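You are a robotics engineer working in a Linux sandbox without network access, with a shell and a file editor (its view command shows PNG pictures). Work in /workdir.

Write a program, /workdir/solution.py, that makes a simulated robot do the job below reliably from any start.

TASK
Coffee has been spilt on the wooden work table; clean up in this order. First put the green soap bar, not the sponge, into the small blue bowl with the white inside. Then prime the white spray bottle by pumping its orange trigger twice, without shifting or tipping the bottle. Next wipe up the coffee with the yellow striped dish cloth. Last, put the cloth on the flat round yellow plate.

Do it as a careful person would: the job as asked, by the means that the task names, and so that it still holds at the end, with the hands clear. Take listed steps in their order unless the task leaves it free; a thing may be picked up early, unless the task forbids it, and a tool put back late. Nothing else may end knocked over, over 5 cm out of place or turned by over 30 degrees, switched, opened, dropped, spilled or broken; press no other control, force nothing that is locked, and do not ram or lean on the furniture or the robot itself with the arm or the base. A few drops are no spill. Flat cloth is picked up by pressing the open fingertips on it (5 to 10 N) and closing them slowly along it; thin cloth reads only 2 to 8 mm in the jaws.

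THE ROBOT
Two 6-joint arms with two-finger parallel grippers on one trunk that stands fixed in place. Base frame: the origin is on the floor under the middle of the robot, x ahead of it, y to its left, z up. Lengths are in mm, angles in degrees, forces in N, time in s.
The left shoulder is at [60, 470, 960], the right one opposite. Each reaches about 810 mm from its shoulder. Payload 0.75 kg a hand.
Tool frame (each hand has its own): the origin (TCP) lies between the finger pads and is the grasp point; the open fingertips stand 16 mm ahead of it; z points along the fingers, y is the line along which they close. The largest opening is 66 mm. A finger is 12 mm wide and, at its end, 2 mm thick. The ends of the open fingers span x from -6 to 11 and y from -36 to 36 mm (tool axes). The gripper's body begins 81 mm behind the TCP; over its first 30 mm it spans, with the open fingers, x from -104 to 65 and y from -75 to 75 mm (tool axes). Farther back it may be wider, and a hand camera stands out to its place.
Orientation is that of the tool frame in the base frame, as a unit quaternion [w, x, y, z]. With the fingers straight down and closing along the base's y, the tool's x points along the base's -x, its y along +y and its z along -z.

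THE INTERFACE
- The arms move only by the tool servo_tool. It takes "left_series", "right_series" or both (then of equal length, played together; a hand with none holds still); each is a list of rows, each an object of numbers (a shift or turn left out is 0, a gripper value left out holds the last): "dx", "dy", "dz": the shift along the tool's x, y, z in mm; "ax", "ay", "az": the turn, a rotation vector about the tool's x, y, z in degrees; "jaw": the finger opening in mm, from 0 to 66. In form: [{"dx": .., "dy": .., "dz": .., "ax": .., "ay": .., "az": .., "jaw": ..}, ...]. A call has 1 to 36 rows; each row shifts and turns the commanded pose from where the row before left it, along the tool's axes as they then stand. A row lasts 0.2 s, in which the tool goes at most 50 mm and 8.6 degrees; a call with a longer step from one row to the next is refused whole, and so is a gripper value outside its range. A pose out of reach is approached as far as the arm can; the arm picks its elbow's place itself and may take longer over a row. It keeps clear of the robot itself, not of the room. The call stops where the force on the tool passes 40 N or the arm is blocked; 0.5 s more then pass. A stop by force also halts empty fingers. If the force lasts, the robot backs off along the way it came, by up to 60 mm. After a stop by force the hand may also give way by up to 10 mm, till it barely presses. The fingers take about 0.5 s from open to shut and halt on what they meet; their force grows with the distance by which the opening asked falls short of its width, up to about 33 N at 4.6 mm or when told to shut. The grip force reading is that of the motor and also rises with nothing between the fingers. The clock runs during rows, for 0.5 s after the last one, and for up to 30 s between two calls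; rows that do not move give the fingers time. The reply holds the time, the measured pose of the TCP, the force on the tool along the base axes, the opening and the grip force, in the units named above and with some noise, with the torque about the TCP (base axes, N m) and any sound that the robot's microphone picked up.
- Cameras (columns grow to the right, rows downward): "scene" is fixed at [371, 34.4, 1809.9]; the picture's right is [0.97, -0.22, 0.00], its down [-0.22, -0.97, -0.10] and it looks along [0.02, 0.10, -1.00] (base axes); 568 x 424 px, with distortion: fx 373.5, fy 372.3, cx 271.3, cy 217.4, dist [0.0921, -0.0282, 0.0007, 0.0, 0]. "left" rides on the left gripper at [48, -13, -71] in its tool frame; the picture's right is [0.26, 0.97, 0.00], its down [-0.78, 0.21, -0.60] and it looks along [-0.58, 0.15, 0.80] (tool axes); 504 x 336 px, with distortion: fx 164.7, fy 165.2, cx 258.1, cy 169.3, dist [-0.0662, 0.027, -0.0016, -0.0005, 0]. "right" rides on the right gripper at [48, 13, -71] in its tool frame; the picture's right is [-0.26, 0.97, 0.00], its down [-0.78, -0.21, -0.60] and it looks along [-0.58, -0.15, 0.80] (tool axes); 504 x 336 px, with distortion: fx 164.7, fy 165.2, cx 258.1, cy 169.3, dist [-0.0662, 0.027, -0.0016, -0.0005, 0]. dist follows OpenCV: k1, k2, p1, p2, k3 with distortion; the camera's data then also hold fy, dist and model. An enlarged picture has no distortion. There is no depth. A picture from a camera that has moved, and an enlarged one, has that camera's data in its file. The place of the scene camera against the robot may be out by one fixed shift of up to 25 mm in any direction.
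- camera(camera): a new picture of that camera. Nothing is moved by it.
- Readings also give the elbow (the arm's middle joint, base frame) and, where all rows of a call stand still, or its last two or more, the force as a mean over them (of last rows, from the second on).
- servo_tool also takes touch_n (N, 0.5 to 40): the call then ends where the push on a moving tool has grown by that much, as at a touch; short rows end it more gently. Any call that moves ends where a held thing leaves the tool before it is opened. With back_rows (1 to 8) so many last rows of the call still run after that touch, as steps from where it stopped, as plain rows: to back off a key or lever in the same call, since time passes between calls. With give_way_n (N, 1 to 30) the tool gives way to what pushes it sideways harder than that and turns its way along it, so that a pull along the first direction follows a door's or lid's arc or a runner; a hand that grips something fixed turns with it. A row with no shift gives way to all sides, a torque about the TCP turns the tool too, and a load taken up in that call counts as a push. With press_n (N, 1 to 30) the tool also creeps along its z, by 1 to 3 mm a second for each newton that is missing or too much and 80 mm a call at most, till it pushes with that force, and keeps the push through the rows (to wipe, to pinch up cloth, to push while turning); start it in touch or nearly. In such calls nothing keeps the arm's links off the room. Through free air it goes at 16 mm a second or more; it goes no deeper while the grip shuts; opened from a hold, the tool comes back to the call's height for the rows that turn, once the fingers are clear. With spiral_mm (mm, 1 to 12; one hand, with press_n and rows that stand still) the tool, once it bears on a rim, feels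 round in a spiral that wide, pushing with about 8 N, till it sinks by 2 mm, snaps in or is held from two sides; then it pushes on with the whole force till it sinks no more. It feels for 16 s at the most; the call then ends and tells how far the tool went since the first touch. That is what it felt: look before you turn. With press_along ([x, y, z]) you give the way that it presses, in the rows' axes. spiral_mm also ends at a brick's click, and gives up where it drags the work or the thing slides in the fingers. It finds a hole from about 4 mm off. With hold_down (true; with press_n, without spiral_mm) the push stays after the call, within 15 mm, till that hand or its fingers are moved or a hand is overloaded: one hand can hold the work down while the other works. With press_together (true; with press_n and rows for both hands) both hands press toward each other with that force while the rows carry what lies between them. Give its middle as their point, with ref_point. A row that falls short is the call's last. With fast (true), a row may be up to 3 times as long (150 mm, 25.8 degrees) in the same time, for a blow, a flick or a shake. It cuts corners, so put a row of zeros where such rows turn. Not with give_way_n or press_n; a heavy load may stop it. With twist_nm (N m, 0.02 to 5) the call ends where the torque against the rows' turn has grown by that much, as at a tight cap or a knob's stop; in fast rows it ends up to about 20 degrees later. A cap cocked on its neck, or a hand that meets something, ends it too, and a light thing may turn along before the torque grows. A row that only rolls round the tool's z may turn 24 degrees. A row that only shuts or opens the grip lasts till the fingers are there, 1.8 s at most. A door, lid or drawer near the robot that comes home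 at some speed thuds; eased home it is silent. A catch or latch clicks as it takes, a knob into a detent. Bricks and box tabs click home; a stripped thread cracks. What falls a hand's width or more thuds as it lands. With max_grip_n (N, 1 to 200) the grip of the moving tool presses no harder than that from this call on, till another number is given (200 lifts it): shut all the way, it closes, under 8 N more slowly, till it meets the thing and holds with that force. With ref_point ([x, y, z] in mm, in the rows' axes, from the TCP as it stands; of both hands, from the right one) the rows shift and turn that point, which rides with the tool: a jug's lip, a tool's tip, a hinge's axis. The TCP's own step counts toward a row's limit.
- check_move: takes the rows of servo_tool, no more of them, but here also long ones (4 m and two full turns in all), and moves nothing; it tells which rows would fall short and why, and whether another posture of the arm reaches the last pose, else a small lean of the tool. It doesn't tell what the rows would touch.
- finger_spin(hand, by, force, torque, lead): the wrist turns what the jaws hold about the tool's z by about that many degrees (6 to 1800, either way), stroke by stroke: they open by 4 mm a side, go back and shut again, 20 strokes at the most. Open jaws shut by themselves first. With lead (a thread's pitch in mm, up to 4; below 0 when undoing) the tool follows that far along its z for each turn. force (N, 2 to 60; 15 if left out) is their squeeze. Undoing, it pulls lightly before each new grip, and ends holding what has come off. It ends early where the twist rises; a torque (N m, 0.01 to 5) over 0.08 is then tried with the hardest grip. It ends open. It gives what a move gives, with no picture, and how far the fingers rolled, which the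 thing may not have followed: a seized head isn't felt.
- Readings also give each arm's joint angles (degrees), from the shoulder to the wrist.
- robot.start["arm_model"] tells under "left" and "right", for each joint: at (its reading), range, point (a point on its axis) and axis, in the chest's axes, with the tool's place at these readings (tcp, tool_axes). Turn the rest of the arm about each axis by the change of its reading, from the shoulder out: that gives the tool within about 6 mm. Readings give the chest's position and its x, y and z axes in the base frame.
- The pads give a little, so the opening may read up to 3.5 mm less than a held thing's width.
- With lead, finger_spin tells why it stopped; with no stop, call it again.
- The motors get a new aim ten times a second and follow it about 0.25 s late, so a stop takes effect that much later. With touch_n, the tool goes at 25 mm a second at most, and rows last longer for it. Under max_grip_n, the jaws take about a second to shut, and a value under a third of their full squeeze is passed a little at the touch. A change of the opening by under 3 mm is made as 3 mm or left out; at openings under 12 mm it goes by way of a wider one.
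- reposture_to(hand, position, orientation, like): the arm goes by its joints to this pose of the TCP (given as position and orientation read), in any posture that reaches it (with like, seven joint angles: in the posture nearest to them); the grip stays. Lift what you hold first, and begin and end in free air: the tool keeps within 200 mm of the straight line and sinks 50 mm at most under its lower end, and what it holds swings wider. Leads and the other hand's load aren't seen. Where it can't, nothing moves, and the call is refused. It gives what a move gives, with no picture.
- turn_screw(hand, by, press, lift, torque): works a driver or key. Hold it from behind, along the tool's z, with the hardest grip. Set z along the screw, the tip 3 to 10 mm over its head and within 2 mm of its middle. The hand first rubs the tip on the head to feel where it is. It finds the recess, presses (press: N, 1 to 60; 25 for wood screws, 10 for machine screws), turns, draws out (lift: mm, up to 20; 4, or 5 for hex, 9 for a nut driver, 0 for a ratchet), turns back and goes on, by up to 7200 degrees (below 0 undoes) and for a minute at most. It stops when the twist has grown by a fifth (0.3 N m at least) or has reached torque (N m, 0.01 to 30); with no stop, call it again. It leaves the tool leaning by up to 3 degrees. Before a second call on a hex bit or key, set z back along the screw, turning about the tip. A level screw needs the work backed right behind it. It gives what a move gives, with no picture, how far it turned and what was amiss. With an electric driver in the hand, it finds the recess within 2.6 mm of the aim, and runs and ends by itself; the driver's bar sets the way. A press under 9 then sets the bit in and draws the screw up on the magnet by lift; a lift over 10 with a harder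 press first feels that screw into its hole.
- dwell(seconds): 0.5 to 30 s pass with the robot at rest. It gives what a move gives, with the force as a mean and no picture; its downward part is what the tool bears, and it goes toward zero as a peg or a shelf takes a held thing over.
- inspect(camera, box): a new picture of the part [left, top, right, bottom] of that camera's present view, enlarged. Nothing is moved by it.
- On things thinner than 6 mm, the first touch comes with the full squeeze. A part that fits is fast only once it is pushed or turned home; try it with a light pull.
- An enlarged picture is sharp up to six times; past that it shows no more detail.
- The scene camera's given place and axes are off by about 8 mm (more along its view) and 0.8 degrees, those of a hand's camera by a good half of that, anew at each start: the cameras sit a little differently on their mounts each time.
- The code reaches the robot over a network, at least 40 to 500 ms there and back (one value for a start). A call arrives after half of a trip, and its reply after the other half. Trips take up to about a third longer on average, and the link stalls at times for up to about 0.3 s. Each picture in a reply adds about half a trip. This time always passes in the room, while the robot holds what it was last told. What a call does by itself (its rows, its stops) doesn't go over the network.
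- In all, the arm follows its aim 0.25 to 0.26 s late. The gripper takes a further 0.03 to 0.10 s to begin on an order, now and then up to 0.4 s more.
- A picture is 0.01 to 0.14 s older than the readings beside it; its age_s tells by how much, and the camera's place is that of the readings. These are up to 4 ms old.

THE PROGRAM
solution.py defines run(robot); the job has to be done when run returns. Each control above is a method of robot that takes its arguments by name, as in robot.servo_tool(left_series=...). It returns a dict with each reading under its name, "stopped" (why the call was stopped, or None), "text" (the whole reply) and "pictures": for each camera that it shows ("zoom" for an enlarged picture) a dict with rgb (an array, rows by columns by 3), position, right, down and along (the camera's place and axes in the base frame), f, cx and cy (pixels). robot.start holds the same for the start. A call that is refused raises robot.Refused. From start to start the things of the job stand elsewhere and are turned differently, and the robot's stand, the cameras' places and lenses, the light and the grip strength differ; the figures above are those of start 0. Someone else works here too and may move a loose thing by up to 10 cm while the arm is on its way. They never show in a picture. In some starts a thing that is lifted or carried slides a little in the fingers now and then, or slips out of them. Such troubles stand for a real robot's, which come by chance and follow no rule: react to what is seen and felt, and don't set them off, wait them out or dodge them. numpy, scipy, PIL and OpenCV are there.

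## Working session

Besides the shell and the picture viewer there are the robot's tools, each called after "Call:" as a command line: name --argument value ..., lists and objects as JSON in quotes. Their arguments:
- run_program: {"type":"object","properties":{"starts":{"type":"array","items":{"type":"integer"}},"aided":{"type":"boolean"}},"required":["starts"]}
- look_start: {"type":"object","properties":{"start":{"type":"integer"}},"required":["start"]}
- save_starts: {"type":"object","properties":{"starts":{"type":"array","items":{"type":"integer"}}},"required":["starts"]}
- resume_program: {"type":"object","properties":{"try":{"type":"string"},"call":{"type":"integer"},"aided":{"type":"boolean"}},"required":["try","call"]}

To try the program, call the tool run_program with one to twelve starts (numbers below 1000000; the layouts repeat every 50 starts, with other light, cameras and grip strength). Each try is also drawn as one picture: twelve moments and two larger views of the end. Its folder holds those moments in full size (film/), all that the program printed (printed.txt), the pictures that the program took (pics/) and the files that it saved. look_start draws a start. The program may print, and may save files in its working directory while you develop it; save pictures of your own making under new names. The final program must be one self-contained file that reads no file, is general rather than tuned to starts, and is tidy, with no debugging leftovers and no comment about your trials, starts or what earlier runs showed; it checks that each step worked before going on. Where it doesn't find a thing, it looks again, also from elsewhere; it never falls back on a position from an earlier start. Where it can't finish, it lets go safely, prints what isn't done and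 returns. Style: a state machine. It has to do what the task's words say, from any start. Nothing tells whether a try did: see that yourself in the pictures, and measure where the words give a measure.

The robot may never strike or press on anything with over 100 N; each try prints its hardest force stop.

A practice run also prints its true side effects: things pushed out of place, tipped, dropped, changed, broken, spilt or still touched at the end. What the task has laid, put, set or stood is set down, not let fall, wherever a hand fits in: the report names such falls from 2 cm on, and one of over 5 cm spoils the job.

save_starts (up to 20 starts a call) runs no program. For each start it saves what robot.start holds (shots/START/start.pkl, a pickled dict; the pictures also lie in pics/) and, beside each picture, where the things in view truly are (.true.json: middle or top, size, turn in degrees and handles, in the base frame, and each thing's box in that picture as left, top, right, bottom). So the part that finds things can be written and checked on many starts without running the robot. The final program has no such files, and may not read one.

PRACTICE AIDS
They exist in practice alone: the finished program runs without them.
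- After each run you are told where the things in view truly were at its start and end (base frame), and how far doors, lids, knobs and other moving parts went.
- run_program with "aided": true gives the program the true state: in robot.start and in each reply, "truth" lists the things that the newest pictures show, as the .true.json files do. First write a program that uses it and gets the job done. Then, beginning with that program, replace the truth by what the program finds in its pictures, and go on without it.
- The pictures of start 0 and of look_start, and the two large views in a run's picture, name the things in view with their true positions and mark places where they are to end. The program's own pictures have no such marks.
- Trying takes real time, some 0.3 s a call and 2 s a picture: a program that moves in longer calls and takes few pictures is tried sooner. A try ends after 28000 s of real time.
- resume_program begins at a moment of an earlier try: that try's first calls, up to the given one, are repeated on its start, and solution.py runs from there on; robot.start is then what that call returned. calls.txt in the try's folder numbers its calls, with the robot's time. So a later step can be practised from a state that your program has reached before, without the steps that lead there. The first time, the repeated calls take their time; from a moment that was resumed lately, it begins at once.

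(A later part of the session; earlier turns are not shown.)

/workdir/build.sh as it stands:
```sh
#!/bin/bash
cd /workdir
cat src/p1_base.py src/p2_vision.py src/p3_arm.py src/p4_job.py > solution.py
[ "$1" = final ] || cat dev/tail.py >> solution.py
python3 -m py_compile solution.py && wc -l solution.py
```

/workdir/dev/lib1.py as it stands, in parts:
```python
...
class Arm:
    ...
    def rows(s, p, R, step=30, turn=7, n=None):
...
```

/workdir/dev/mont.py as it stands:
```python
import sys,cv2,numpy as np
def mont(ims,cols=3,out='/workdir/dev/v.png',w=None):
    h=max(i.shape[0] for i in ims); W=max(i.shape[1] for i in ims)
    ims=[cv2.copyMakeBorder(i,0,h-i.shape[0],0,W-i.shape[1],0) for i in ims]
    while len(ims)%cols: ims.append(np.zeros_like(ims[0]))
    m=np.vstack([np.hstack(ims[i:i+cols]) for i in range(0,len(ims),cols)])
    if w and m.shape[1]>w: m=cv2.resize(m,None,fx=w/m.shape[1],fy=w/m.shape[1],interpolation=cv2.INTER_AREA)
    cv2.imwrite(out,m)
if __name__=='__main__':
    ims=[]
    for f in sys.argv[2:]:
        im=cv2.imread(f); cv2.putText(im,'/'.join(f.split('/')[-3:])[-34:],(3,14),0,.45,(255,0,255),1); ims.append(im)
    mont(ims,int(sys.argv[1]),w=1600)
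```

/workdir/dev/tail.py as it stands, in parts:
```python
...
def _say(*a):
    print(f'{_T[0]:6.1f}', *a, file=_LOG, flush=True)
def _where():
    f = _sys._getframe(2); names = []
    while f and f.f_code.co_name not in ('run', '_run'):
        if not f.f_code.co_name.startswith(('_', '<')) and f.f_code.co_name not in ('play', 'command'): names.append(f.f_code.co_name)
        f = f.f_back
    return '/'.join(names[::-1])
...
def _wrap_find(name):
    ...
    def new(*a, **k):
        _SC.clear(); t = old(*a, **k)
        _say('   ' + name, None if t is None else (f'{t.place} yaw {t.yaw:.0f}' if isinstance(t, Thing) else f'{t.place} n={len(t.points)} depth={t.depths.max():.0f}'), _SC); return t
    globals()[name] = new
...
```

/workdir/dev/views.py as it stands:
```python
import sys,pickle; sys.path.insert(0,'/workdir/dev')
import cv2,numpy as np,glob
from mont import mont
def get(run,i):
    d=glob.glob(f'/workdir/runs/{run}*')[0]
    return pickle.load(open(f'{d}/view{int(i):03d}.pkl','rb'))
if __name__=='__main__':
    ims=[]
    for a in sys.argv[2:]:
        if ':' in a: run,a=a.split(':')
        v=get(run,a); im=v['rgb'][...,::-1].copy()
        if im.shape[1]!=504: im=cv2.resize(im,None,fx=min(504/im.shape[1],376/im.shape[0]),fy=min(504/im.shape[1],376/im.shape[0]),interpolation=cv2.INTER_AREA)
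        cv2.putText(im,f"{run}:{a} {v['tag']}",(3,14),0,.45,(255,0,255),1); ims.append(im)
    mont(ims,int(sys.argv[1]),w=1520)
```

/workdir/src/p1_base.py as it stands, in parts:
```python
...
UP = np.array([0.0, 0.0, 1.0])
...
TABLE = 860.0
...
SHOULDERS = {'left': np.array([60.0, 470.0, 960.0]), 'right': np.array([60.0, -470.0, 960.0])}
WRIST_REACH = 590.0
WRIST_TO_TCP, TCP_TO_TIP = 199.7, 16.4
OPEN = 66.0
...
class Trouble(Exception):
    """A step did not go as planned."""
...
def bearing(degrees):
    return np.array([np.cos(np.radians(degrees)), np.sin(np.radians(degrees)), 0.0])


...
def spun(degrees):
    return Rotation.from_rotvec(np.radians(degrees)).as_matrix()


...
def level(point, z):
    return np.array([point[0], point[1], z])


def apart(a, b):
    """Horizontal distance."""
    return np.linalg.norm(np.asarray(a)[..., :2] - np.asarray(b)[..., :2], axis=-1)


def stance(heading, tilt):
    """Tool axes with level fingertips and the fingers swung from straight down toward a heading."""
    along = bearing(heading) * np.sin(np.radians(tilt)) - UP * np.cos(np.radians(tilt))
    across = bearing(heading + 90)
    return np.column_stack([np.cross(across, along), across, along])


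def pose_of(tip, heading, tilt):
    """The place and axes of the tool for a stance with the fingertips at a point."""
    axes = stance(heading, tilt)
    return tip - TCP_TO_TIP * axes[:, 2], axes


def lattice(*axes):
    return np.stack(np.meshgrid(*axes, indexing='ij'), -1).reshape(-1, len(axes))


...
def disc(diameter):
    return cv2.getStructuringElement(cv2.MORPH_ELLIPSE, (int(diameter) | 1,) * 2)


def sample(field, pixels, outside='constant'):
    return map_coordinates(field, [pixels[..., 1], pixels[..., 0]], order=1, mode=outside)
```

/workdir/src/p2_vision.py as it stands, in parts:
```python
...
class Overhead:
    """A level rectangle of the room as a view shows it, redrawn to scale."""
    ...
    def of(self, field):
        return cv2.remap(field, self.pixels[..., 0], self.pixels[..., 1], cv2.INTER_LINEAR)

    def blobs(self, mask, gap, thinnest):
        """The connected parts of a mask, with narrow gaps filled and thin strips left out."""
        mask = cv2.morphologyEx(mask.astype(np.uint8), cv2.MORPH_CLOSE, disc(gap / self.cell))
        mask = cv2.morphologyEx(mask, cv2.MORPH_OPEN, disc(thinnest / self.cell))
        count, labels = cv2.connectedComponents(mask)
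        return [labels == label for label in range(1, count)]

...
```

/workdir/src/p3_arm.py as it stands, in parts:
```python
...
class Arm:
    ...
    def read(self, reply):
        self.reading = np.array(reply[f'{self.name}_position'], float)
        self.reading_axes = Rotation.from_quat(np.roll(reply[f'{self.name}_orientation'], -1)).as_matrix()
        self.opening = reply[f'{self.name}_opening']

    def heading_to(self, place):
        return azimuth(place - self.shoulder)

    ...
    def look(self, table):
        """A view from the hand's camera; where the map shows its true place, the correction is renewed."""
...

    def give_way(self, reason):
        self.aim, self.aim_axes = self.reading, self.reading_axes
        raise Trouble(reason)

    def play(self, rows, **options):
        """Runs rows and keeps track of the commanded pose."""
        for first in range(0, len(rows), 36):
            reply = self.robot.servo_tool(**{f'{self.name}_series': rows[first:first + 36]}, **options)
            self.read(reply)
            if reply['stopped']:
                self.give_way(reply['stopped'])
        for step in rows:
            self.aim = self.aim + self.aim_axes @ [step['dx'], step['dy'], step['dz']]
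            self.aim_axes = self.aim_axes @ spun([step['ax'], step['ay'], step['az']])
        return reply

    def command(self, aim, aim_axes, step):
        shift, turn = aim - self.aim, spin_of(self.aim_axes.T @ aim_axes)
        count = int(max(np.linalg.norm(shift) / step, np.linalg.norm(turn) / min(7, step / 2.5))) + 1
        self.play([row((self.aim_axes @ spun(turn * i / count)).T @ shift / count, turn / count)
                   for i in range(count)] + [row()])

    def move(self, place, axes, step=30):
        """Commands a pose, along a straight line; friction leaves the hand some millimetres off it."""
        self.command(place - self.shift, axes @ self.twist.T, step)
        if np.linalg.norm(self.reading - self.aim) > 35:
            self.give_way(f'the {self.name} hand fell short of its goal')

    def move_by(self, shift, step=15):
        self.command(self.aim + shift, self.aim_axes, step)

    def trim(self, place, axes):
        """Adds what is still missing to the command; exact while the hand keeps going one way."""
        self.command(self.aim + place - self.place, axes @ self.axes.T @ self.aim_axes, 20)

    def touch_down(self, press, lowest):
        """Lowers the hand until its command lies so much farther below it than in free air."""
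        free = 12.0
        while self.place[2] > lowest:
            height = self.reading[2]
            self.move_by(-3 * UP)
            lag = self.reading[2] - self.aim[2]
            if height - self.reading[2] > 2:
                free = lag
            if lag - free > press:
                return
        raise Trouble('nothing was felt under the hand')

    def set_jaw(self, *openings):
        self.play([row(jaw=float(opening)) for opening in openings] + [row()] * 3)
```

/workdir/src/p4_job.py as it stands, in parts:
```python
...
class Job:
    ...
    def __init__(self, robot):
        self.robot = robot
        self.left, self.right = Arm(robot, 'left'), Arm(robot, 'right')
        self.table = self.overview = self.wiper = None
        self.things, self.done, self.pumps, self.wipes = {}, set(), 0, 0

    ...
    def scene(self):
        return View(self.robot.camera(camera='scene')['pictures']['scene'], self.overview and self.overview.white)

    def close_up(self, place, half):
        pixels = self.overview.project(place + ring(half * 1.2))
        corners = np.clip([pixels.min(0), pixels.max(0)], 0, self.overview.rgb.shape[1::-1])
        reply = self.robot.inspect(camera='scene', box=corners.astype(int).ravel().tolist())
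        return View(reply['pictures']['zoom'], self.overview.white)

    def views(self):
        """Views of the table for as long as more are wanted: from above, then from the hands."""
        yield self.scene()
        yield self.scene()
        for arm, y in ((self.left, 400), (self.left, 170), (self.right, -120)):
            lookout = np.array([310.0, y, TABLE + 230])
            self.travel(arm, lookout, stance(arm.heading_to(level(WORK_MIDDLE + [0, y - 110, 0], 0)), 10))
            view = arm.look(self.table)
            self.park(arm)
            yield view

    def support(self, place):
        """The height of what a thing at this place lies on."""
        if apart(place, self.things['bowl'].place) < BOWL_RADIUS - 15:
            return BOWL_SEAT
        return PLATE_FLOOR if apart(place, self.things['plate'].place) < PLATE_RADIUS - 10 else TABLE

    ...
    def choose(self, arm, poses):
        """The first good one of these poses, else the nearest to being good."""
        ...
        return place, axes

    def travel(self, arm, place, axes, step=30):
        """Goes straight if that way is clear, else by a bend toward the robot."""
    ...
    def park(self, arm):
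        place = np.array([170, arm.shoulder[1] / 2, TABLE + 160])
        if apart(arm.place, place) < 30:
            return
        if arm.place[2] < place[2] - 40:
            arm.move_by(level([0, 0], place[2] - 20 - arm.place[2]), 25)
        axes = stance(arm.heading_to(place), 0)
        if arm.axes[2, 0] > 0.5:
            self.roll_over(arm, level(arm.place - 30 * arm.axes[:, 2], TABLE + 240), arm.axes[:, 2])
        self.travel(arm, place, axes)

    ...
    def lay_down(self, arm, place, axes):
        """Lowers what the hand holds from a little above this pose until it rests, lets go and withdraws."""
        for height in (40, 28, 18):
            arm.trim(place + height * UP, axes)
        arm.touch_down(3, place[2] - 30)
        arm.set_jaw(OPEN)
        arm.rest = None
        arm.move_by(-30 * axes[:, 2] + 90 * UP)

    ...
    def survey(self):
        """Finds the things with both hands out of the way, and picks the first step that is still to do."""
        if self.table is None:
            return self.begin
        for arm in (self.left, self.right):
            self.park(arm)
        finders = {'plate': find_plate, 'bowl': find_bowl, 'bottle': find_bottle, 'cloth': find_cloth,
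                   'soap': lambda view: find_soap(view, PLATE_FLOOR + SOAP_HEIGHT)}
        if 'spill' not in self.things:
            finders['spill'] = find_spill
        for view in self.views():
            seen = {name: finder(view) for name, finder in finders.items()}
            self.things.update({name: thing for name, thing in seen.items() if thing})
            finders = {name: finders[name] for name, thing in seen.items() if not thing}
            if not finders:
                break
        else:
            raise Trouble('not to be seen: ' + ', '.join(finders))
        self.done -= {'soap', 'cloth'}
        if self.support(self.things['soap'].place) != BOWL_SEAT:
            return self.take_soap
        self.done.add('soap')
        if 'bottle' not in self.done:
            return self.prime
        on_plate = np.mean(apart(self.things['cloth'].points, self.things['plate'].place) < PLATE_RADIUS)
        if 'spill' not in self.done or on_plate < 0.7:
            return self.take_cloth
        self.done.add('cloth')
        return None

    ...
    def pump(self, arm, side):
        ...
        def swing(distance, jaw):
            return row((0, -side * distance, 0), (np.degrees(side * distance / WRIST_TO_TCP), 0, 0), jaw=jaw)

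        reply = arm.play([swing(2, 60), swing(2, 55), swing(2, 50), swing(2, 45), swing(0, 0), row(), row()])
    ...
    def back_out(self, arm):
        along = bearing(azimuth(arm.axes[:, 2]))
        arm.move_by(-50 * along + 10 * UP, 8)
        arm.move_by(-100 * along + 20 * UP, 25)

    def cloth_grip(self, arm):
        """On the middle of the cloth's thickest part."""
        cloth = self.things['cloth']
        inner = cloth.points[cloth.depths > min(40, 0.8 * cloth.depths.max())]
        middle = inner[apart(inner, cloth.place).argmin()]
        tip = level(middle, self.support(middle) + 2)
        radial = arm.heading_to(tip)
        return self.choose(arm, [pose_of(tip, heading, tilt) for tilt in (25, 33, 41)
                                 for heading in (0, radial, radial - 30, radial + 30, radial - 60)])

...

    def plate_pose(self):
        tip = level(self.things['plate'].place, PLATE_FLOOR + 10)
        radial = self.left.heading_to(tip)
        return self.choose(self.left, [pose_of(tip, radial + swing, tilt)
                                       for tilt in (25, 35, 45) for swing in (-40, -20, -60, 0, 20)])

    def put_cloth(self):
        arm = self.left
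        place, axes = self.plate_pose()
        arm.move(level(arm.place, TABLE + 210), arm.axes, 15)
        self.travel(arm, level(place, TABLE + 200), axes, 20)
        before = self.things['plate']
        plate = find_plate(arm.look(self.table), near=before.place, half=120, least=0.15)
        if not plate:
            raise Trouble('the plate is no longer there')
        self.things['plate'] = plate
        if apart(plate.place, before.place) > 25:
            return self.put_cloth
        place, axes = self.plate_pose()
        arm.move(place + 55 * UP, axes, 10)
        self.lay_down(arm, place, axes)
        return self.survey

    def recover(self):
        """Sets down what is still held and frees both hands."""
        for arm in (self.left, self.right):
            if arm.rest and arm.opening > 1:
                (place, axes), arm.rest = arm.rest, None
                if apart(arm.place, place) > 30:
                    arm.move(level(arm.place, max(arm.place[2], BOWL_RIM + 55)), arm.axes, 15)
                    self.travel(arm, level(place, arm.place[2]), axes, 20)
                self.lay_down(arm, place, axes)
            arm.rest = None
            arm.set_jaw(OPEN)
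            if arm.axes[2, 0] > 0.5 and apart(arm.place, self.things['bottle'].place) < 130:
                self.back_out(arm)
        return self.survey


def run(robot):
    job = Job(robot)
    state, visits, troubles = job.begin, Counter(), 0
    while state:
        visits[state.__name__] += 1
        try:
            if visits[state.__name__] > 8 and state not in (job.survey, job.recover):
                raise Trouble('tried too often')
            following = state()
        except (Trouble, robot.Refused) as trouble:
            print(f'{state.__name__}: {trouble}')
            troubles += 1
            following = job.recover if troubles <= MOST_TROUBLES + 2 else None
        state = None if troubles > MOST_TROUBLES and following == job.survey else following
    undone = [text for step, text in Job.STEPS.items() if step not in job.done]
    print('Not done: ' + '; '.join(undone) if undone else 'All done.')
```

View /workdir/dev/v.png

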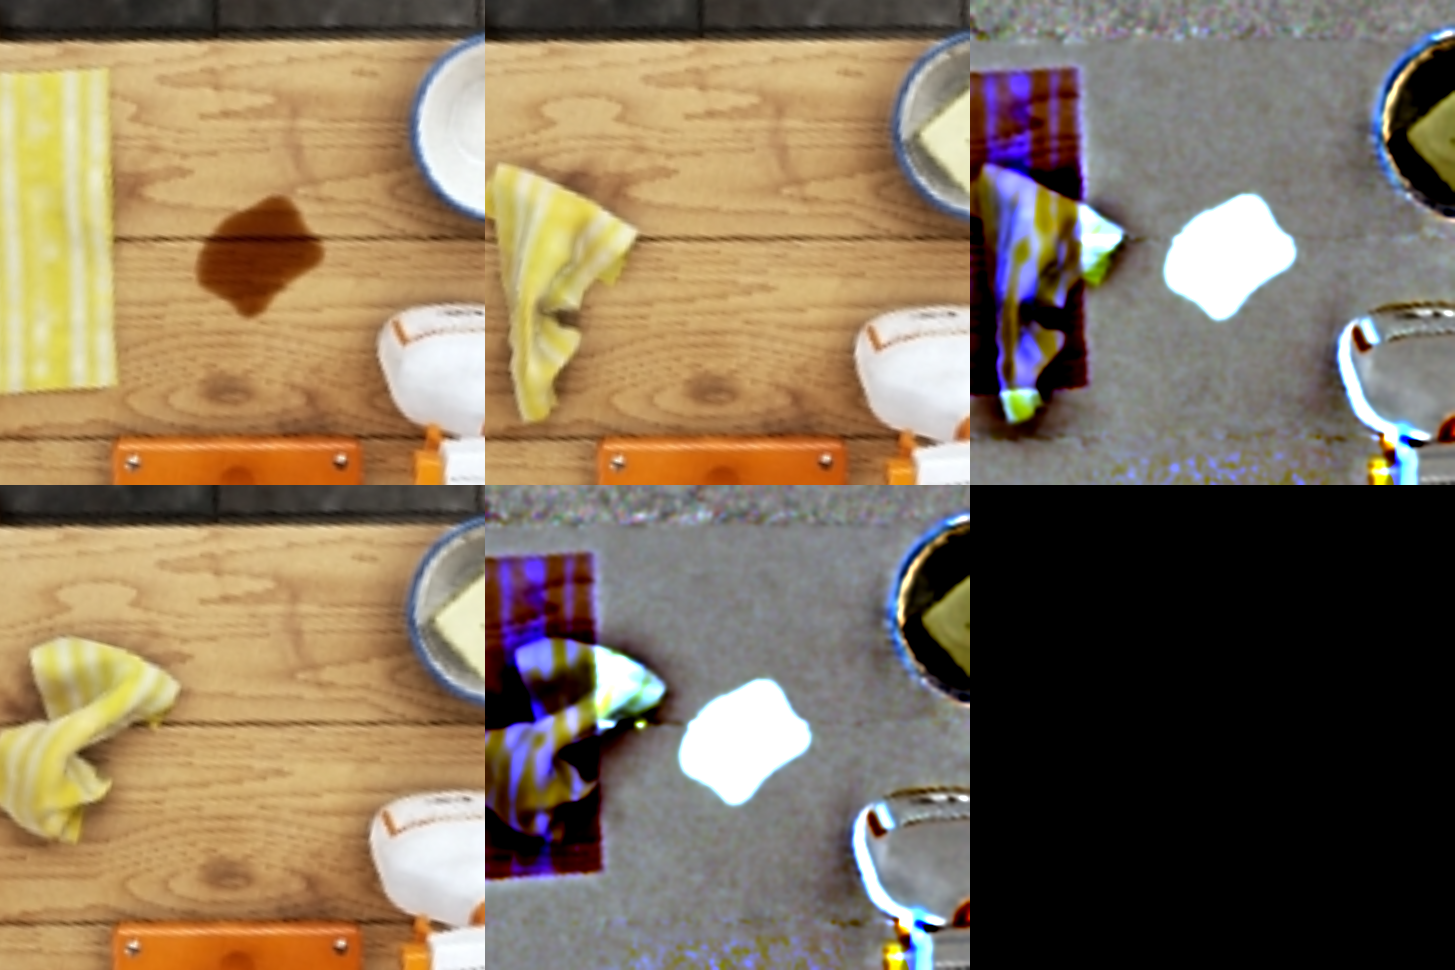

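```bash
cd /workdir; python3 - <<'E'
s=open('src/p1_base.py').read()
s=s.replace("WRIST_REACH = 590.0","WRIST_REACH = 575.0")
open('src/p1_base.py','w').write(s)

s=open('src/p2_vision.py').read()
s+='''

def find_remains(view, spill):
    """The points of the spill that are still clearly darker than the wood round them."""
    top = Overhead(view, TABLE, spill.place, 90)
    green = top.of(view.rgb[..., 1])
    dark = cv2.morphologyEx((green < 0.7 * np.percentile(green, 60)).astype(np.uint8), cv2.MORPH_OPEN, disc(5))
    return spill.points[sample(dark, (spill.points[:, :2] - top.corner)[:, ::-1]) > 0]


def cloth_has_moved(before, now, cloth):
    """Whether two views of one camera show much wood turned to cloth, or cloth to wood."""
    top = Overhead(now, TABLE, cloth.place, 190, 2.0)
    swapped = before.colours['wood'] * now.colours['yellow'] + before.colours['yellow'] * now.colours['wood']
    return sum(map(top.area, top.blobs(top.of(swapped) > 0.4, 15, 11))) > 1500

'''
open('src/p2_vision.py','w').write(s)

s=open('src/p3_arm.py').read()
a=s.index("    def give_way("); b=s.index("    def command(")
s=s[:a]+'''    def play(self, rows, **options):
        """Runs rows and keeps track of the commanded pose, which a stop or the end of the reach sets anew."""
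        for first in range(0, len(rows), 36):
            series = rows[first:first + 36]
            reply = self.robot.servo_tool(**{f'{self.name}_series': series}, **options)
            self.read(reply)
            for step in series:
                self.aim = self.aim + self.aim_axes @ [step['dx'], step['dy'], step['dz']]
                self.aim_axes = self.aim_axes @ spun([step['ax'], step['ay'], step['az']])
            far_off = np.linalg.norm(self.reading - self.aim) > 45
            if reply['stopped'] or far_off or 'out of reach' in reply['text']:
                self.aim, self.aim_axes = self.reading, self.reading_axes
            if reply['stopped'] or far_off:
                raise Trouble(reply['stopped'] or f'the {self.name} hand fell short of its goal')
        return reply

'''+s[b:]
s=s.replace('''        if np.linalg.norm(self.reading - self.aim) > 35:
            self.give_way(f'the {self.name} hand fell short of its goal')
''','')
s=s.replace("        free = 12.0\n","        free = max(10, self.reading[2] - self.aim[2])\n")
open('src/p3_arm.py','w').write(s)

s=open('src/p4_job.py').read()
s=s.replace("self.table = self.overview = self.wiper = None","self.table = self.overview = self.surveyed = self.holder = None")
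s=s.replace("arm.touch_down(3, place[2] - 30)","arm.touch_down(4.5, place[2] - 30)")
s=s.replace("""        for view in self.views():
            seen =""","""        self.surveyed = self.scene()
        for view in itertools.chain([self.surveyed], self.other_views()):
            seen =""")
s=s.replace('''    def views(self):
        """Views of the table for as long as more are wanted: from above, then from the hands."""
        yield self.scene()
''','''    def other_views(self):
        """Further views of the table for as long as more are wanted: from above, then from the hands."""
''')
s=s.replace('''        arm.move_by(-50 * along + 10 * UP, 8)
        arm.move_by(-100 * along + 20 * UP, 25)''','''        arm.move_by(-9 * bearing(arm.heading_to(arm.place)) + 10 * UP)
        arm.move_by(-45 * along, 8)
        arm.move_by(-100 * along + 20 * UP, 25)''')
a=s.index("    def cloth_grip("); b=s.index("    def plate_pose(")
s=s[:a]+'''    def cloth_grips(self, arm):
        """Poses for pinching the middle of the cloth's widest part."""
        cloth = self.things['cloth']
        inner = cloth.points[cloth.depths > min(40, 0.7 * cloth.depths.max())]
        middle = inner[apart(inner, cloth.place).argmin()]
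        tip = level(middle, self.support(middle) + 4)
        radial = arm.heading_to(tip)
        return [pose_of(tip, heading, tilt) for tilt in (25, 32, 39)
                for heading in (0, radial, radial - 30, radial + 30, radial - 60)]

    def take_cloth(self):
        arms = (self.left, self.right) if 'spill' in self.done else (self.right, self.left)
        arm = max(arms, key=lambda arm: max(self.margin(arm, *pose) for pose in self.cloth_grips(arm)))
        place, axes = self.choose(arm, self.cloth_grips(arm))
        self.travel(arm, place - 115 * axes[:, 2], axes)
        for back in (65, 40, 28):
            arm.look(self.table)
            arm.trim(place - back * axes[:, 2], axes)
        if cloth_has_moved(self.surveyed, self.scene(), self.things['cloth']):
            return self.survey
        arm.look(self.table)
        arm.trim(place + 14 * UP, axes)
        arm.touch_down(12, place[2] - 25)
        arm.set_jaw(*np.linspace(62, 0, 16))
        if arm.opening < 1:
            raise Trouble('the cloth is not in the fingers')
        self.holder, arm.rest = arm, (arm.place, axes)
        return self.carry_cloth if 'spill' in self.done else self.wipe

    def slide(self, arm, spot):
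        """Slides the cloth along the table to a spot, or as near to it as the hand can get."""
        rest_place, rest_axes = arm.rest
        tip = level(spot, (rest_place + TCP_TO_TIP * rest_axes[:, 2])[2] - 8)
        heading = arm.heading_to(tip)
        arm.move(*self.choose(arm, [pose_of(tip - short * bearing(heading), heading, tilt)
                                    for short in range(0, 160, 8) for tilt in (30, 35, 40, 45)]), 10)
        if arm.opening < 1:
            raise Trouble('the cloth has slipped out')

    def wipe(self):
        """Rubs to and fro in three lanes, draws the cloth aside and looks at what is left."""
        arm, spill = self.holder, self.things['spill']
        way = np.array([0, -np.sign(arm.shoulder[1]), 0])
        middle = spill.place
        for _ in range(3):
            for lane, end in itertools.product((0, -28, 28), (-55, 40, -55)):
                self.slide(arm, middle + [lane, 0, 0] + end * way)
            self.slide(arm, spill.place - 165 * way)
            remains = find_remains(self.close_up(spill.place, 110), spill)
            if len(remains) < 0.01 * len(spill.points):
                break
            middle = remains.mean(0)
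        if len(remains) > 0.08 * len(spill.points):
            raise Trouble('coffee is left on the table')
        self.done.add('spill')
        return self.carry_cloth

    def carry_cloth(self):
        arm = self.holder
        arm.move_by(-70 * arm.axes[:, 2] + 90 * UP)
        if arm.opening < 1:
            raise Trouble('the cloth has slipped out')
        return self.put_cloth if arm is self.left else self.hand_over

    def hand_over(self):
        """The right hand holds the cloth up, and the left one takes the fold that stands out of those fingers."""
        giver, taker, axes = self.right, self.left, stance(-90, 65)
        folds = np.array([[0, 27, 15], [0, 26, -5], [0, -5, -40]])

        def margin(tip):
            return min(self.margin(giver, *pose_of(tip, 90, 45)),
                       *(self.margin(taker, tip + folds[0] - back * axes[:, 2], axes) for back in (0, 50, 100)))

        xs = self.things['spill'].place[0] - np.arange(70, 200, 15)
        tip = max(lattice(xs, [-40, -20, -60, 0, -80], [TABLE + 180]), key=margin)
        self.travel(giver, *pose_of(tip, 90, 45), 20)
        giver.look(self.table)
        tip = giver.place + TCP_TO_TIP * giver.axes[:, 2]
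        self.travel(taker, tip + folds[0] - 100 * axes[:, 2], stance(-90, 45))
        taker.look(self.table)
        for fold in folds:
            taker.move(tip + fold - 70 * axes[:, 2], axes)
            for back in (35, 12, 0):
                taker.trim(tip + fold - back * axes[:, 2], axes)
                taker.look(self.table)
            taker.set_jaw(0)
            taker.look(self.table)
            if taker.opening > 1:
                break
            taker.set_jaw(OPEN)
        else:
            raise Trouble('the cloth did not get into the left hand')
        self.holder, taker.rest, giver.rest = taker, self.plate_pose(), None
        giver.set_jaw(OPEN)
        giver.move_by(-60 * giver.axes[:, 2] - [0, 40, 0])
        self.park(giver)
        if taker.opening < 1:
            raise Trouble('the cloth has slipped out')
        return self.put_cloth

'''+s[b:]
s=s.replace("""        arm.move(level(arm.place, TABLE + 210), arm.axes, 15)
        self.travel(arm, level(place, TABLE + 200), axes, 20)""","""        self.travel(arm, level(place, TABLE + 200), axes, 20)""")
a=s.index("    def recover("); b=s.index("def run(")
s=s[:a]+'''    def recover(self):
        """Frees the empty hands and sets down what is still held."""
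        for arm in (self.left, self.right):
            if arm.rest is None or arm.opening < 1:
                arm.rest = None
                arm.set_jaw(OPEN)
                if arm.axes[2, 0] > 0.5 and apart(arm.place, self.things['bottle'].place) < 130:
                    self.back_out(arm)
                self.park(arm)
        for arm in (self.left, self.right):
            if arm.rest:
                place, axes = arm.rest
                if apart(arm.place, place) > 30:
                    self.travel(arm, level(place, max(arm.place[2], place[2] + 45)), axes, 20)
                self.lay_down(arm, place, axes)
        return self.survey


'''+s[b:]
s=s.replace("""        if arm.place[2] < place[2] - 40:
            arm.move_by(level([0, 0], place[2] - 20 - arm.place[2]), 25)
""","""        if arm.place[2] < place[2] - 40:
            arm.move_by((place[2] - 20 - arm.place[2]) * (UP - 0.5 * level(arm.axes[:, 2], 0)), 25)
""")
open('src/p4_job.py','w').write(s)

s=open('dev/tail.py').read()
s=s.replace("""            return r
        return call""","""            elif r.get('truth') and 'prime' in _where():
                _say('      bottle', *[f"{t.get('centre')}/{t.get('yaw','')}/{t.get('tilt','')} {t.get('now','')}" for t in r['truth'] if t['name'].startswith('spray bottle')])
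            return r
        return call""")
s=s.replace("None if t is None else (","None if t is None else len(t) if isinstance(t, np.ndarray) else (")
open('dev/tail.py','w').write(s)
E
./build.sh
```

```text
997 solution.py
```

Call:
run_program --starts '[0]' --aided true

```text
start 0: the program ran to its end; ended at 243 s after 132 calls; force stops 1, the hardest at 40 N; side effects: none; picture: runs/016_start0/film.png
truly, at the start (base frame, mm): olive oil soap bar middle [520.0, 370.0, 884.0], turned -90.0 degrees; grater bowl top [436.0, 196.0, 867.0], turned 9.0 degrees; spray bottle trigger middle [590.0, 131.0, 1085.0], turned to -0.0 degrees (shut 0.0, open 20.0); dish cloth middle [510.0, -117.0, 862.0], its own corners [[398.0, -67.0, 861.0], [399.0, -68.0, 863.0], [614.0, -63.0, 863.0], [616.0, -61.0, 861.0]], 54% lying open; side plate middle [520.0, 370.0, 869.0], turned -90.0 degrees; small blue bowl middle [436.0, 196.0, 891.0], turned 9.0 degrees; spray bottle middle [590.0, 167.0, 995.0], turned 90.0 degrees; almond middle [497.0, 566.0, 875.0], turned 64.0 degrees; almond middle [465.0, 583.0, 875.0], turned 95.0 degrees; work table right drawer middle [590.0, 145.0, 731.0], slid to 0.0 (shut 0.0, open 340.0); almond middle [530.0, 568.0, 875.0], turned 74.0 degrees; almond middle [472.0, 612.0, 875.0], turned -21.0 degrees
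truly, at the end (base frame, mm): olive oil soap bar middle [434.0, 196.0, 910.0], turned -50.0 degrees; spray bottle trigger middle [594.0, 125.0, 1085.0], turned to -0.0 degrees (shut 0.0, open 20.0); dish cloth middle [496.0, 362.0, 882.0], its own corners [[481.0, 305.0, 884.0], [569.0, 297.0, 881.0], [444.0, 392.0, 880.0], [468.0, 390.0, 872.0]], 28% lying open; side plate middle [520.0, 370.0, 869.0], turned -90.0 degrees; small blue bowl middle [433.0, 196.0, 891.0], turned 18.0 degrees; tomato jar middle [486.0, -389.0, 902.0], turned -87.0 degrees; tomato jar middle [485.0, -517.0, 902.0], turned -110.0 degrees; spray bottle middle [592.0, 162.0, 995.0], turned 93.0 degrees
truly, parts that move: spray bottle trigger turns from 0 (shut) to 20 (open) degrees: -0 at the start, -0 to 20 on the way, -0 at the end; work table right drawer slides from 0 (shut) to 340 (open) mm: 0 at the start, 0 to 0 on the way, 0 at the end; almond cracker lever turns from -75 (shut) to 3 (open) degrees: -75 at the start, -75 to -75 on the way, -75 at the end; citrus press ram slides from 0 (shut) to 75 (open) mm: -0 at the start, -0 to -0 on the way, -0 at the end; citrus press lever turns from 0 (shut) to 100 (open) degrees: -0 at the start, -0 to -0 on the way, -0 at the end; clock pendulum turns from -14 (shut) to 14 (open) degrees: 0 at the start, 0 to 0 on the way, 0 at the end
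hand_over: stopped in row 8 (right hand): the force on the tool passed its limit at 40 N (the readings are from after the stop); the commanded pose is now the measured one
All done.
```

```bash
cd /workdir; grep -v "truth\|find_[pbs]" runs/016_start0/log.txt | cut -c1-200 | sed -n '/prime\/trim/,$p' | grep -v "touch_down\|slide" | sed -n '12,150p' | sed -e 's/mount=.*//'
```

```text
  88.7       bottle [590.0, 131.0, 1085.0]// -0.0 [590.0, 167.0, 995.0]/90.0/0 
  88.7 #52 l prime/trim P=[ 576.   162.5 1062.3] e=[-1.4  3.1  1. ] F=[-12.  13.   1.] q=[  46   25   94 -116   55  -48] j=66.1 
  89.9       bottle [590.0, 131.0, 1085.0]// -0.0 [590.0, 167.0, 995.0]/90.0/0 
  89.9 #53 l prime/trim P=[ 582.7  160.8 1063.5] e=[-0.2  2.8  1.7] F=[-13.  13.   1.] q=[  46   26   93 -117   54  -48] j=66.1 
  91.2       bottle [590.0, 131.0, 1085.0]// -0.0 [590.0, 167.0, 995.0]/90.0/0 
  91.2 #54 l prime/trim P=[ 587.6  160.9 1061.5] e=[-1.1  2.5  0.5] F=[-14.  12.   1.] q=[  45   27   92 -117   53  -48] j=66.1 
  92.4       bottle [590.0, 131.0, 1085.0]// -0.0 [590.0, 168.0, 995.0]/90.0/0 
  92.4 #55 l prime/trim P=[ 594.1  160.7 1062.5] e=[-1.5  1.9  0.2] F=[-14.  12.   1.] q=[  45   28   91 -117   53  -49] j=66.1 
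  93.6       bottle [590.0, 131.0, 1085.0]// -0.0 [590.0, 168.0, 995.0]/90.0/0 
  93.6 #56 l prime/trim P=[ 598.9  160.7 1062.9] e=[-2.2  1.1  0.4] F=[-16.  13.   1.] q=[  44   28   90 -117   52  -49] j=66.1 
  95.8       bottle [592.0, 137.0, 1086.0]// 20.0 [591.0, 165.0, 995.0]/92.0/1 
  95.8 #57 l prime/pump P=[ 600.6  167.7 1062.4] e=[-0.3  0.2  0.3] F=[-8. 10.  0.] q=[  44   28   89 -115   53  -51] j=46.5  heard=click
  98.0       bottle [593.0, 126.0, 1085.0]// -0.0 [592.0, 163.0, 995.0]/92.0/0 
  98.0 #58 l prime/pump P=[ 600.4  160.  1062.7] e=[-0.7  0.4  0.2] F=[-4.  1.  1.] q=[  44   28   89 -116   52  -49] j=65.8 
 100.2       bottle [593.0, 137.0, 1086.0]// 20.0 [592.0, 164.0, 996.0]/94.0/1 
 100.2 #59 l prime/pump P=[ 600.7  166.9 1062.2] e=[-0.3 -0.6  0.1] F=[-6.  7.  2.] q=[  44   28   89 -115   53  -51] j=46.5  heard=click
 102.4       bottle [594.0, 126.0, 1085.0]// -0.0 [592.0, 162.0, 995.0]/93.0/0 
 102.4 #60 l prime/pump P=[ 600.7  159.3 1062.9] e=[-0.5 -0.3  0.3] F=[-3.  2.  2.] q=[  44   28   89 -117   52  -49] j=65.8 
 103.6       bottle [594.0, 125.0, 1085.0]// -0.0 [592.0, 162.0, 995.0]/93.0/0 
 103.6 #61 l prime/back_out/move_by P=[ 598.7  160.1 1055.7] e=[  5.3  -3.9 -16.9] F=[ 15. -14.  -5.] q=[  44   28   90 -117   52  -49] j=65.8 
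 105.8       bottle [594.0, 125.0, 1085.0]// -0.0 [592.0, 162.0, 995.0]/93.0/0 
 105.8 #62 l prime/back_out/move_by P=[ 553.5  160.5 1056.4] e=[  5.1  -2.8 -16.2] F=[ 15. -13.  -5.] q=[  48   23   99 -116   56  -48] j=65.5 
 107.8       bottle [594.0, 125.0, 1085.0]// -0.0 [592.0, 162.0, 995.0]/93.0/0 
 107.8 #63 l prime/back_out/move_by P=[ 452.2  159.2 1082.1] e=[  3.8  -2.6 -10.5] F=[ 10. -15.  -4.] q=[  60   12  112 -108   66  -50] j=65.5 
 111.5 #64 l survey/park/roll_over/travel/move P=[ 424.1  156.  1087.8] e=[  1.9  -2.8 -12.2] F=[ 4. -6. -7.] q=[  65   10  112 -102   70   35] j=65.5 
 115.3 #65 l survey/park/travel/move P=[ 170.   232.  1017.5] e=[ 0.  -3.  -2.5] F=[  5. -14.   4.] q=[ 68 -16 115  -1  83   7] j=65.5 
 115.3    scene v11
 115.3    find_cloth [ 519.4 -116.9  868. ] n=5907 depth=53 []
 120.0 #67 r take_cloth/travel/move P=[ 459.6 -113.9  987.7] e=[-4.9  2.1  4.6] F=[-12. -14.  -3.] q=[ 48  24  74 -19  66  53] j=66.1 
 120.0    look v12  shift=[9.  9.8 6.6] twist=[ 1.6 -3.9 -4. ] P=[ 468.6 -104.1  994.3] level=-3.0 
 123.8 #69 r take_cloth/trim P=[ 488.6 -117.8  944.1] e=[-1.8  0.3 10.9] F=[2. 3. 5.] q=[ 44  28  77 -16  59  54] j=66.1 
 123.8    look v13  shift=[9.9 9.7 4.4] twist=[ 1.5 -3.6 -4.5] P=[ 489.5 -117.9  941.9] level=-0.0 
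 126.9 #71 r take_cloth/trim P=[ 495.1 -116.7  909.1] e=[-2.9 -0.4  4.9] F=[-9. -8.  2.] q=[ 44  31  77 -16  57  55] j=66.1 
 126.9    look v14  shift=[ 9.9 11.   4. ] twist=[ 1.9 -3.5 -4.4] P=[ 495.1 -115.4  908.7] level=-1.0 
 129.5 #73 r take_cloth/trim P=[ 502.1 -114.4  907. ] e=[-2.   1.2  7.7] F=[-1.  0.  5.] q=[ 43  32  77 -16  55  55] j=66.1 
 129.5    scene v15
 129.5    look v16  shift=[ 9.5 10.4  3.7] twist=[ 1.5 -3.3 -4.8] P=[ 501.7 -115.   906.7] level=0.8 
 132.9 #76 r take_cloth/trim P=[ 510.7 -116.4  889.7] e=[-4.4  0.8  4.5] F=[-13. -11.   2.] q=[ 43  34  76 -16  54  55] j=66.1 
 149.1 #85 r take_cloth/set_jaw P=[ 520.2 -114.   882.2] e=[ 5.1  3.2 21. ] F=[-2. -3. 12.] q=[ 42  35  76 -18  50  55] j=3.5 
 177.3    close_up v17
 177.3    find_remains 0 []
 181.1 #97 r carry_cloth/move_by P=[ 500.9 -152.1 1003.2] e=[ -1.4   0.3 -19.8] F=[ 1.  1. -9.] q=[34 18 81  3 56  2] j=2.8 
 183.9 #98 r hand_over/travel/move P=[ 455.1  -54.1 1054.5] e=[ 1.9 -2.5  2.9] F=[-17. -12.  -6.] q=[ 35  24  68  38  67 -59] j=2.8 
 183.9    look v18  shift=[ 3.9  9.5 -7.9] twist=[ 2.1  3.3 -3.7] P=[ 449.5  -55.  1042.9] level=0.6 
 189.2 #100 l hand_over/travel/move P=[ 446.8   75.3 1085.4] e=[-2.9  2.5 -2. ] F=[-17.  10.  -8.] q=[ 36  21  67  36  68 -57] j=65.5 
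 189.2    look v19  shift=[9.7 6.9 7.4] twist=[-0.4 -1.7  3.2] P=[ 446.6   73.5 1093.5] level=0.3 
 192.9 #102 l hand_over/move P=[ 448.3   46.5 1079.8] e=[-1.4  0.9  5.1] F=[ 1. -1.  6.] q=[ 34  21  80  65  56 -83] j=65.5 
 194.3 #103 l hand_over/trim P=[ 449.1   18.  1053.5] e=[-2.   5.  -1.4] F=[-16.  12.  -2.] q=[ 36  25  78  66  52 -82] j=65.5 
 194.3    look v20  shift=[9.2 4.1 5.9] twist=[-1.6 -0.8  3.2] P=[ 448.6   15.2 1052. ] level=-0.4 
 197.1 #105 l hand_over/trim P=[ 450.2   -7.7 1050. ] e=[-1.5  4.2 -1.5] F=[-17.  15.  -2.] q=[ 38  29  74  67  52 -82] j=65.5 
 197.1    look v21  shift=[11.   6.5  4.1] twist=[-1.3 -1.   3.5] P=[ 452.    -5.3 1048.2] level=0.0 
 199.3 #107 l hand_over/trim P=[ 450.6  -18.2 1046.1] e=[-0.7  3.8 -0.6] F=[-18.  15.  -2.] q=[ 39  30  71  66  52 -80] j=65.5 
 199.3    look v22  shift=[11.5  4.7  2.9] twist=[-1.4 -0.9  3.5] P=[ 451.1  -20.  1044.9] level=-0.0 
 202.5 #109 l hand_over/set_jaw P=[ 451.3  -20.  1044.3] e=[-0.5  3.8 -1.2] F=[-15.  13.  -0.] q=[ 39  31  71  65  52 -80] j=2.8 
 202.5    look v23  shift=[12.1  8.3  3.7] twist=[-0.9 -1.4  3.5] P=[ 451.9  -16.4 1045.1] level=0.1 
 205.6 #111 r hand_over/set_jaw P=[ 449.4  -54.  1042.4] e=[ 1.8 -1.5  2.4] F=[-0.  0.  3.] q=[ 35  24  68  38  67 -59] j=66.1 
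 207.8 #112 r hand_over/move_by P=[ 426.   -84.4 1043.4] e=[0. 0. 0.] F=[-7. -4. -2.] q=[ 33  21  73  39  74 -63] j=66.1 STOP stopped in row 8 (right hand): the force on the tool passed its limit at 4
 209.4 #113 r recover/set_jaw P=[ 426.5  -84.9 1043.7] e=[ 0.5 -0.5  0.3] F=[-9. -6. -5.] q=[ 33  21  72  39  74 -63] j=66.1 
 212.5 #114 r recover/park/travel/move P=[ 171.  -230.1 1016.6] e=[ 1.   4.9 -3.4] F=[ 6. 11.  2.] q=[ 64 -22 119   2  79   3] j=66.1 
 215.7 #115 l recover/travel/move P=[ 447.4  187.2 1039.6] e=[ 0.1  1.7 -5.5] F=[16. -8. -0.] q=[ 25   5  99  42  54 -61] j=2.8 
 219.0 #116 l recover/travel/move P=[ 518.8  390.1 1048.5] e=[-3.8  2.8  3.4] F=[-18.   0.  -6.] q=[  3   8  86  20  71 -49] j=2.8 
 221.3 #117 l recover/lay_down/trim P=[530.  389.9 942.6] e=[ 3.5  5.3 13.2] F=[3. 1. 7.] q=[  4  14  98  22  53 -55] j=2.8 
 222.7 #118 l recover/lay_down/trim P=[521.9 386.  920. ] e=[ 2.8  4.  12.4] F=[3. 1. 7.] q=[  4  15 102  23  50 -57] j=2.8 
 223.9 #119 l recover/lay_down/trim P=[523.3 385.5 911. ] e=[ 3.5  2.1 12.5] F=[ 4. -0.  7.] q=[  4  16 102  24  48 -58] j=2.8 
 235.5 #128 l recover/lay_down/set_jaw P=[528.1 385.6 892.8] e=[ 8.3  2.2 18.3] F=[ 3.  1. 11.] q=[  4  18 104  26  44 -60] j=65.5 
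 238.1 #129 l recover/lay_down/move_by P=[510.9 394.6 979.6] e=[ -0.9   1.4 -12.1] F=[ -1.  -1. -10.] q=[  3  10  96  20  63 -52] j=66.1 
 239.3 #130 l survey/park/move_by P=[ 508.4  397.8 1000.5] e=[ -1.2   1.3 -11.5] F=[ -1.  -1. -10.] q=[  2   9  94  20  66 -51] j=66.1 
 242.9 #131 l survey/park/travel/move P=[ 169.3  242.6 1021.4] e=[-0.7  7.6  1.4] F=[-3. 10. -8.] q=[ 67 -19 117   0  82   6] j=66.1 
 242.9    scene v24
 242.9    find_cloth [511.3 382.3 868. ] n=2677 depth=31 []
```

View /workdir/runs/016_start0/film.png

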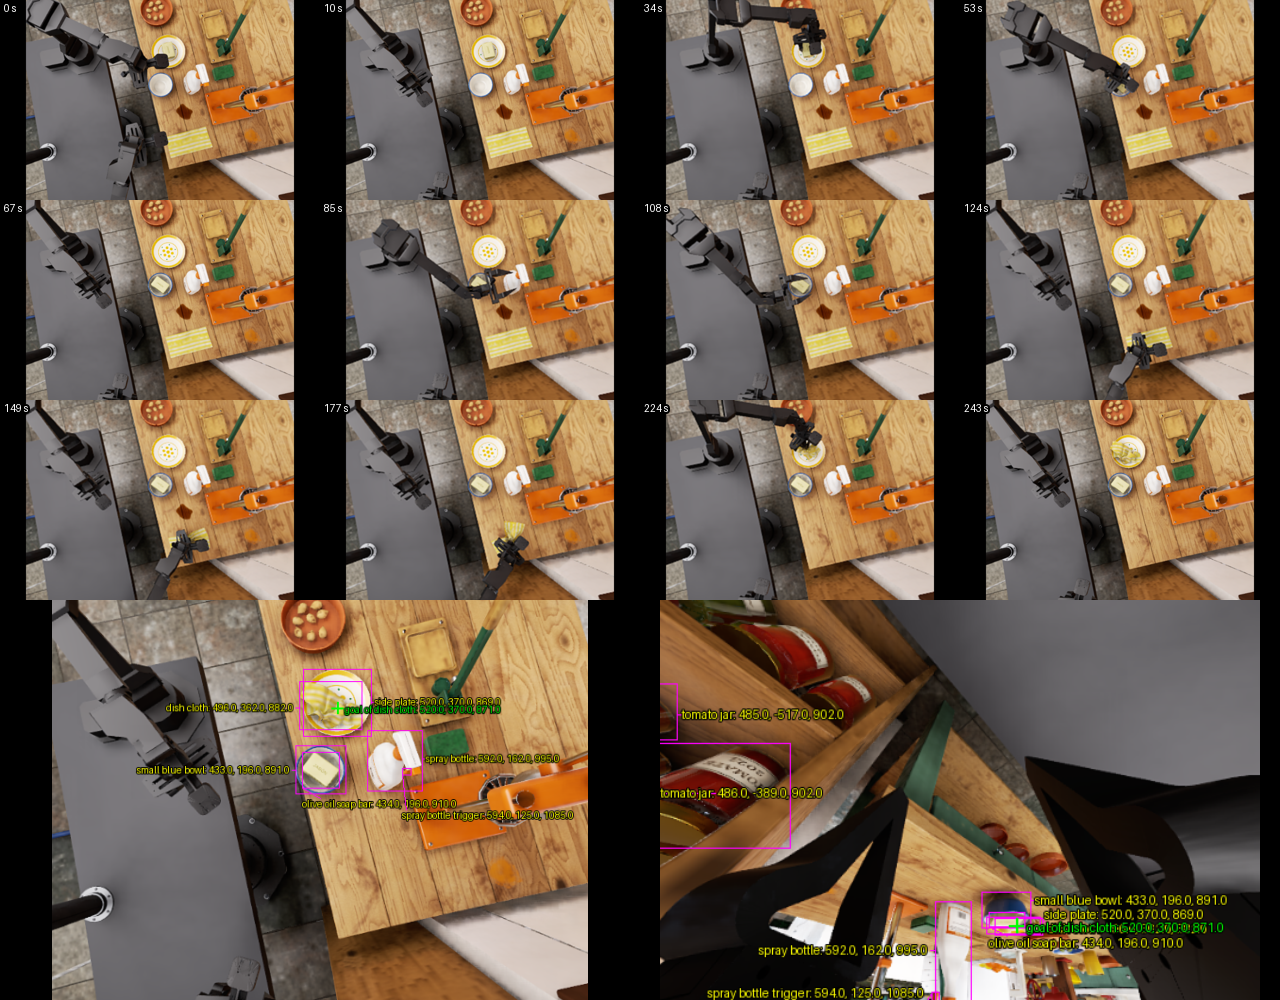

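```bash
cd /workdir; python3 dev/views.py 3 016:19 21 22 23 18 24; cat > dev/e8.py <<'E'
import numpy as np
def state(r):
    T={t['name']:t for t in r.get('truth') or []}
    b,t=T.get('spray bottle'),T.get('spray bottle trigger')
    return b and (b['centre'],b['yaw'],b['tilt']), t and (t['now'],t['handles'])
def sw(mm, jaw):
    return dict(ax=float(np.degrees(mm / 199.7)), dy=-float(mm), jaw=jaw)
def run(robot):
    robot.camera(camera='left')
    def do(rows, **k):
        r = robot.servo_tool(left_series=rows + [{'dx': 0.}] * 2, **k)
        print(r['left_position'], r['left_opening'], r['stopped'], r.get('heard'), state(r))
    for i in range(2):
        VARIANT
E
python3 - <<'E'
s=open('/workdir/dev/e8.py').read()
open('/workdir/solution.py','w').write(s.replace('VARIANT',"do([sw(3,60),sw(2.5,55),sw(2.5,50),sw(2,45),sw(0,0)]); do([sw(0,48),sw(-2,52),sw(-2,56),sw(-2,60),sw(-2,66),sw(-2,66)])"))
E
```

```text
(no output)
```

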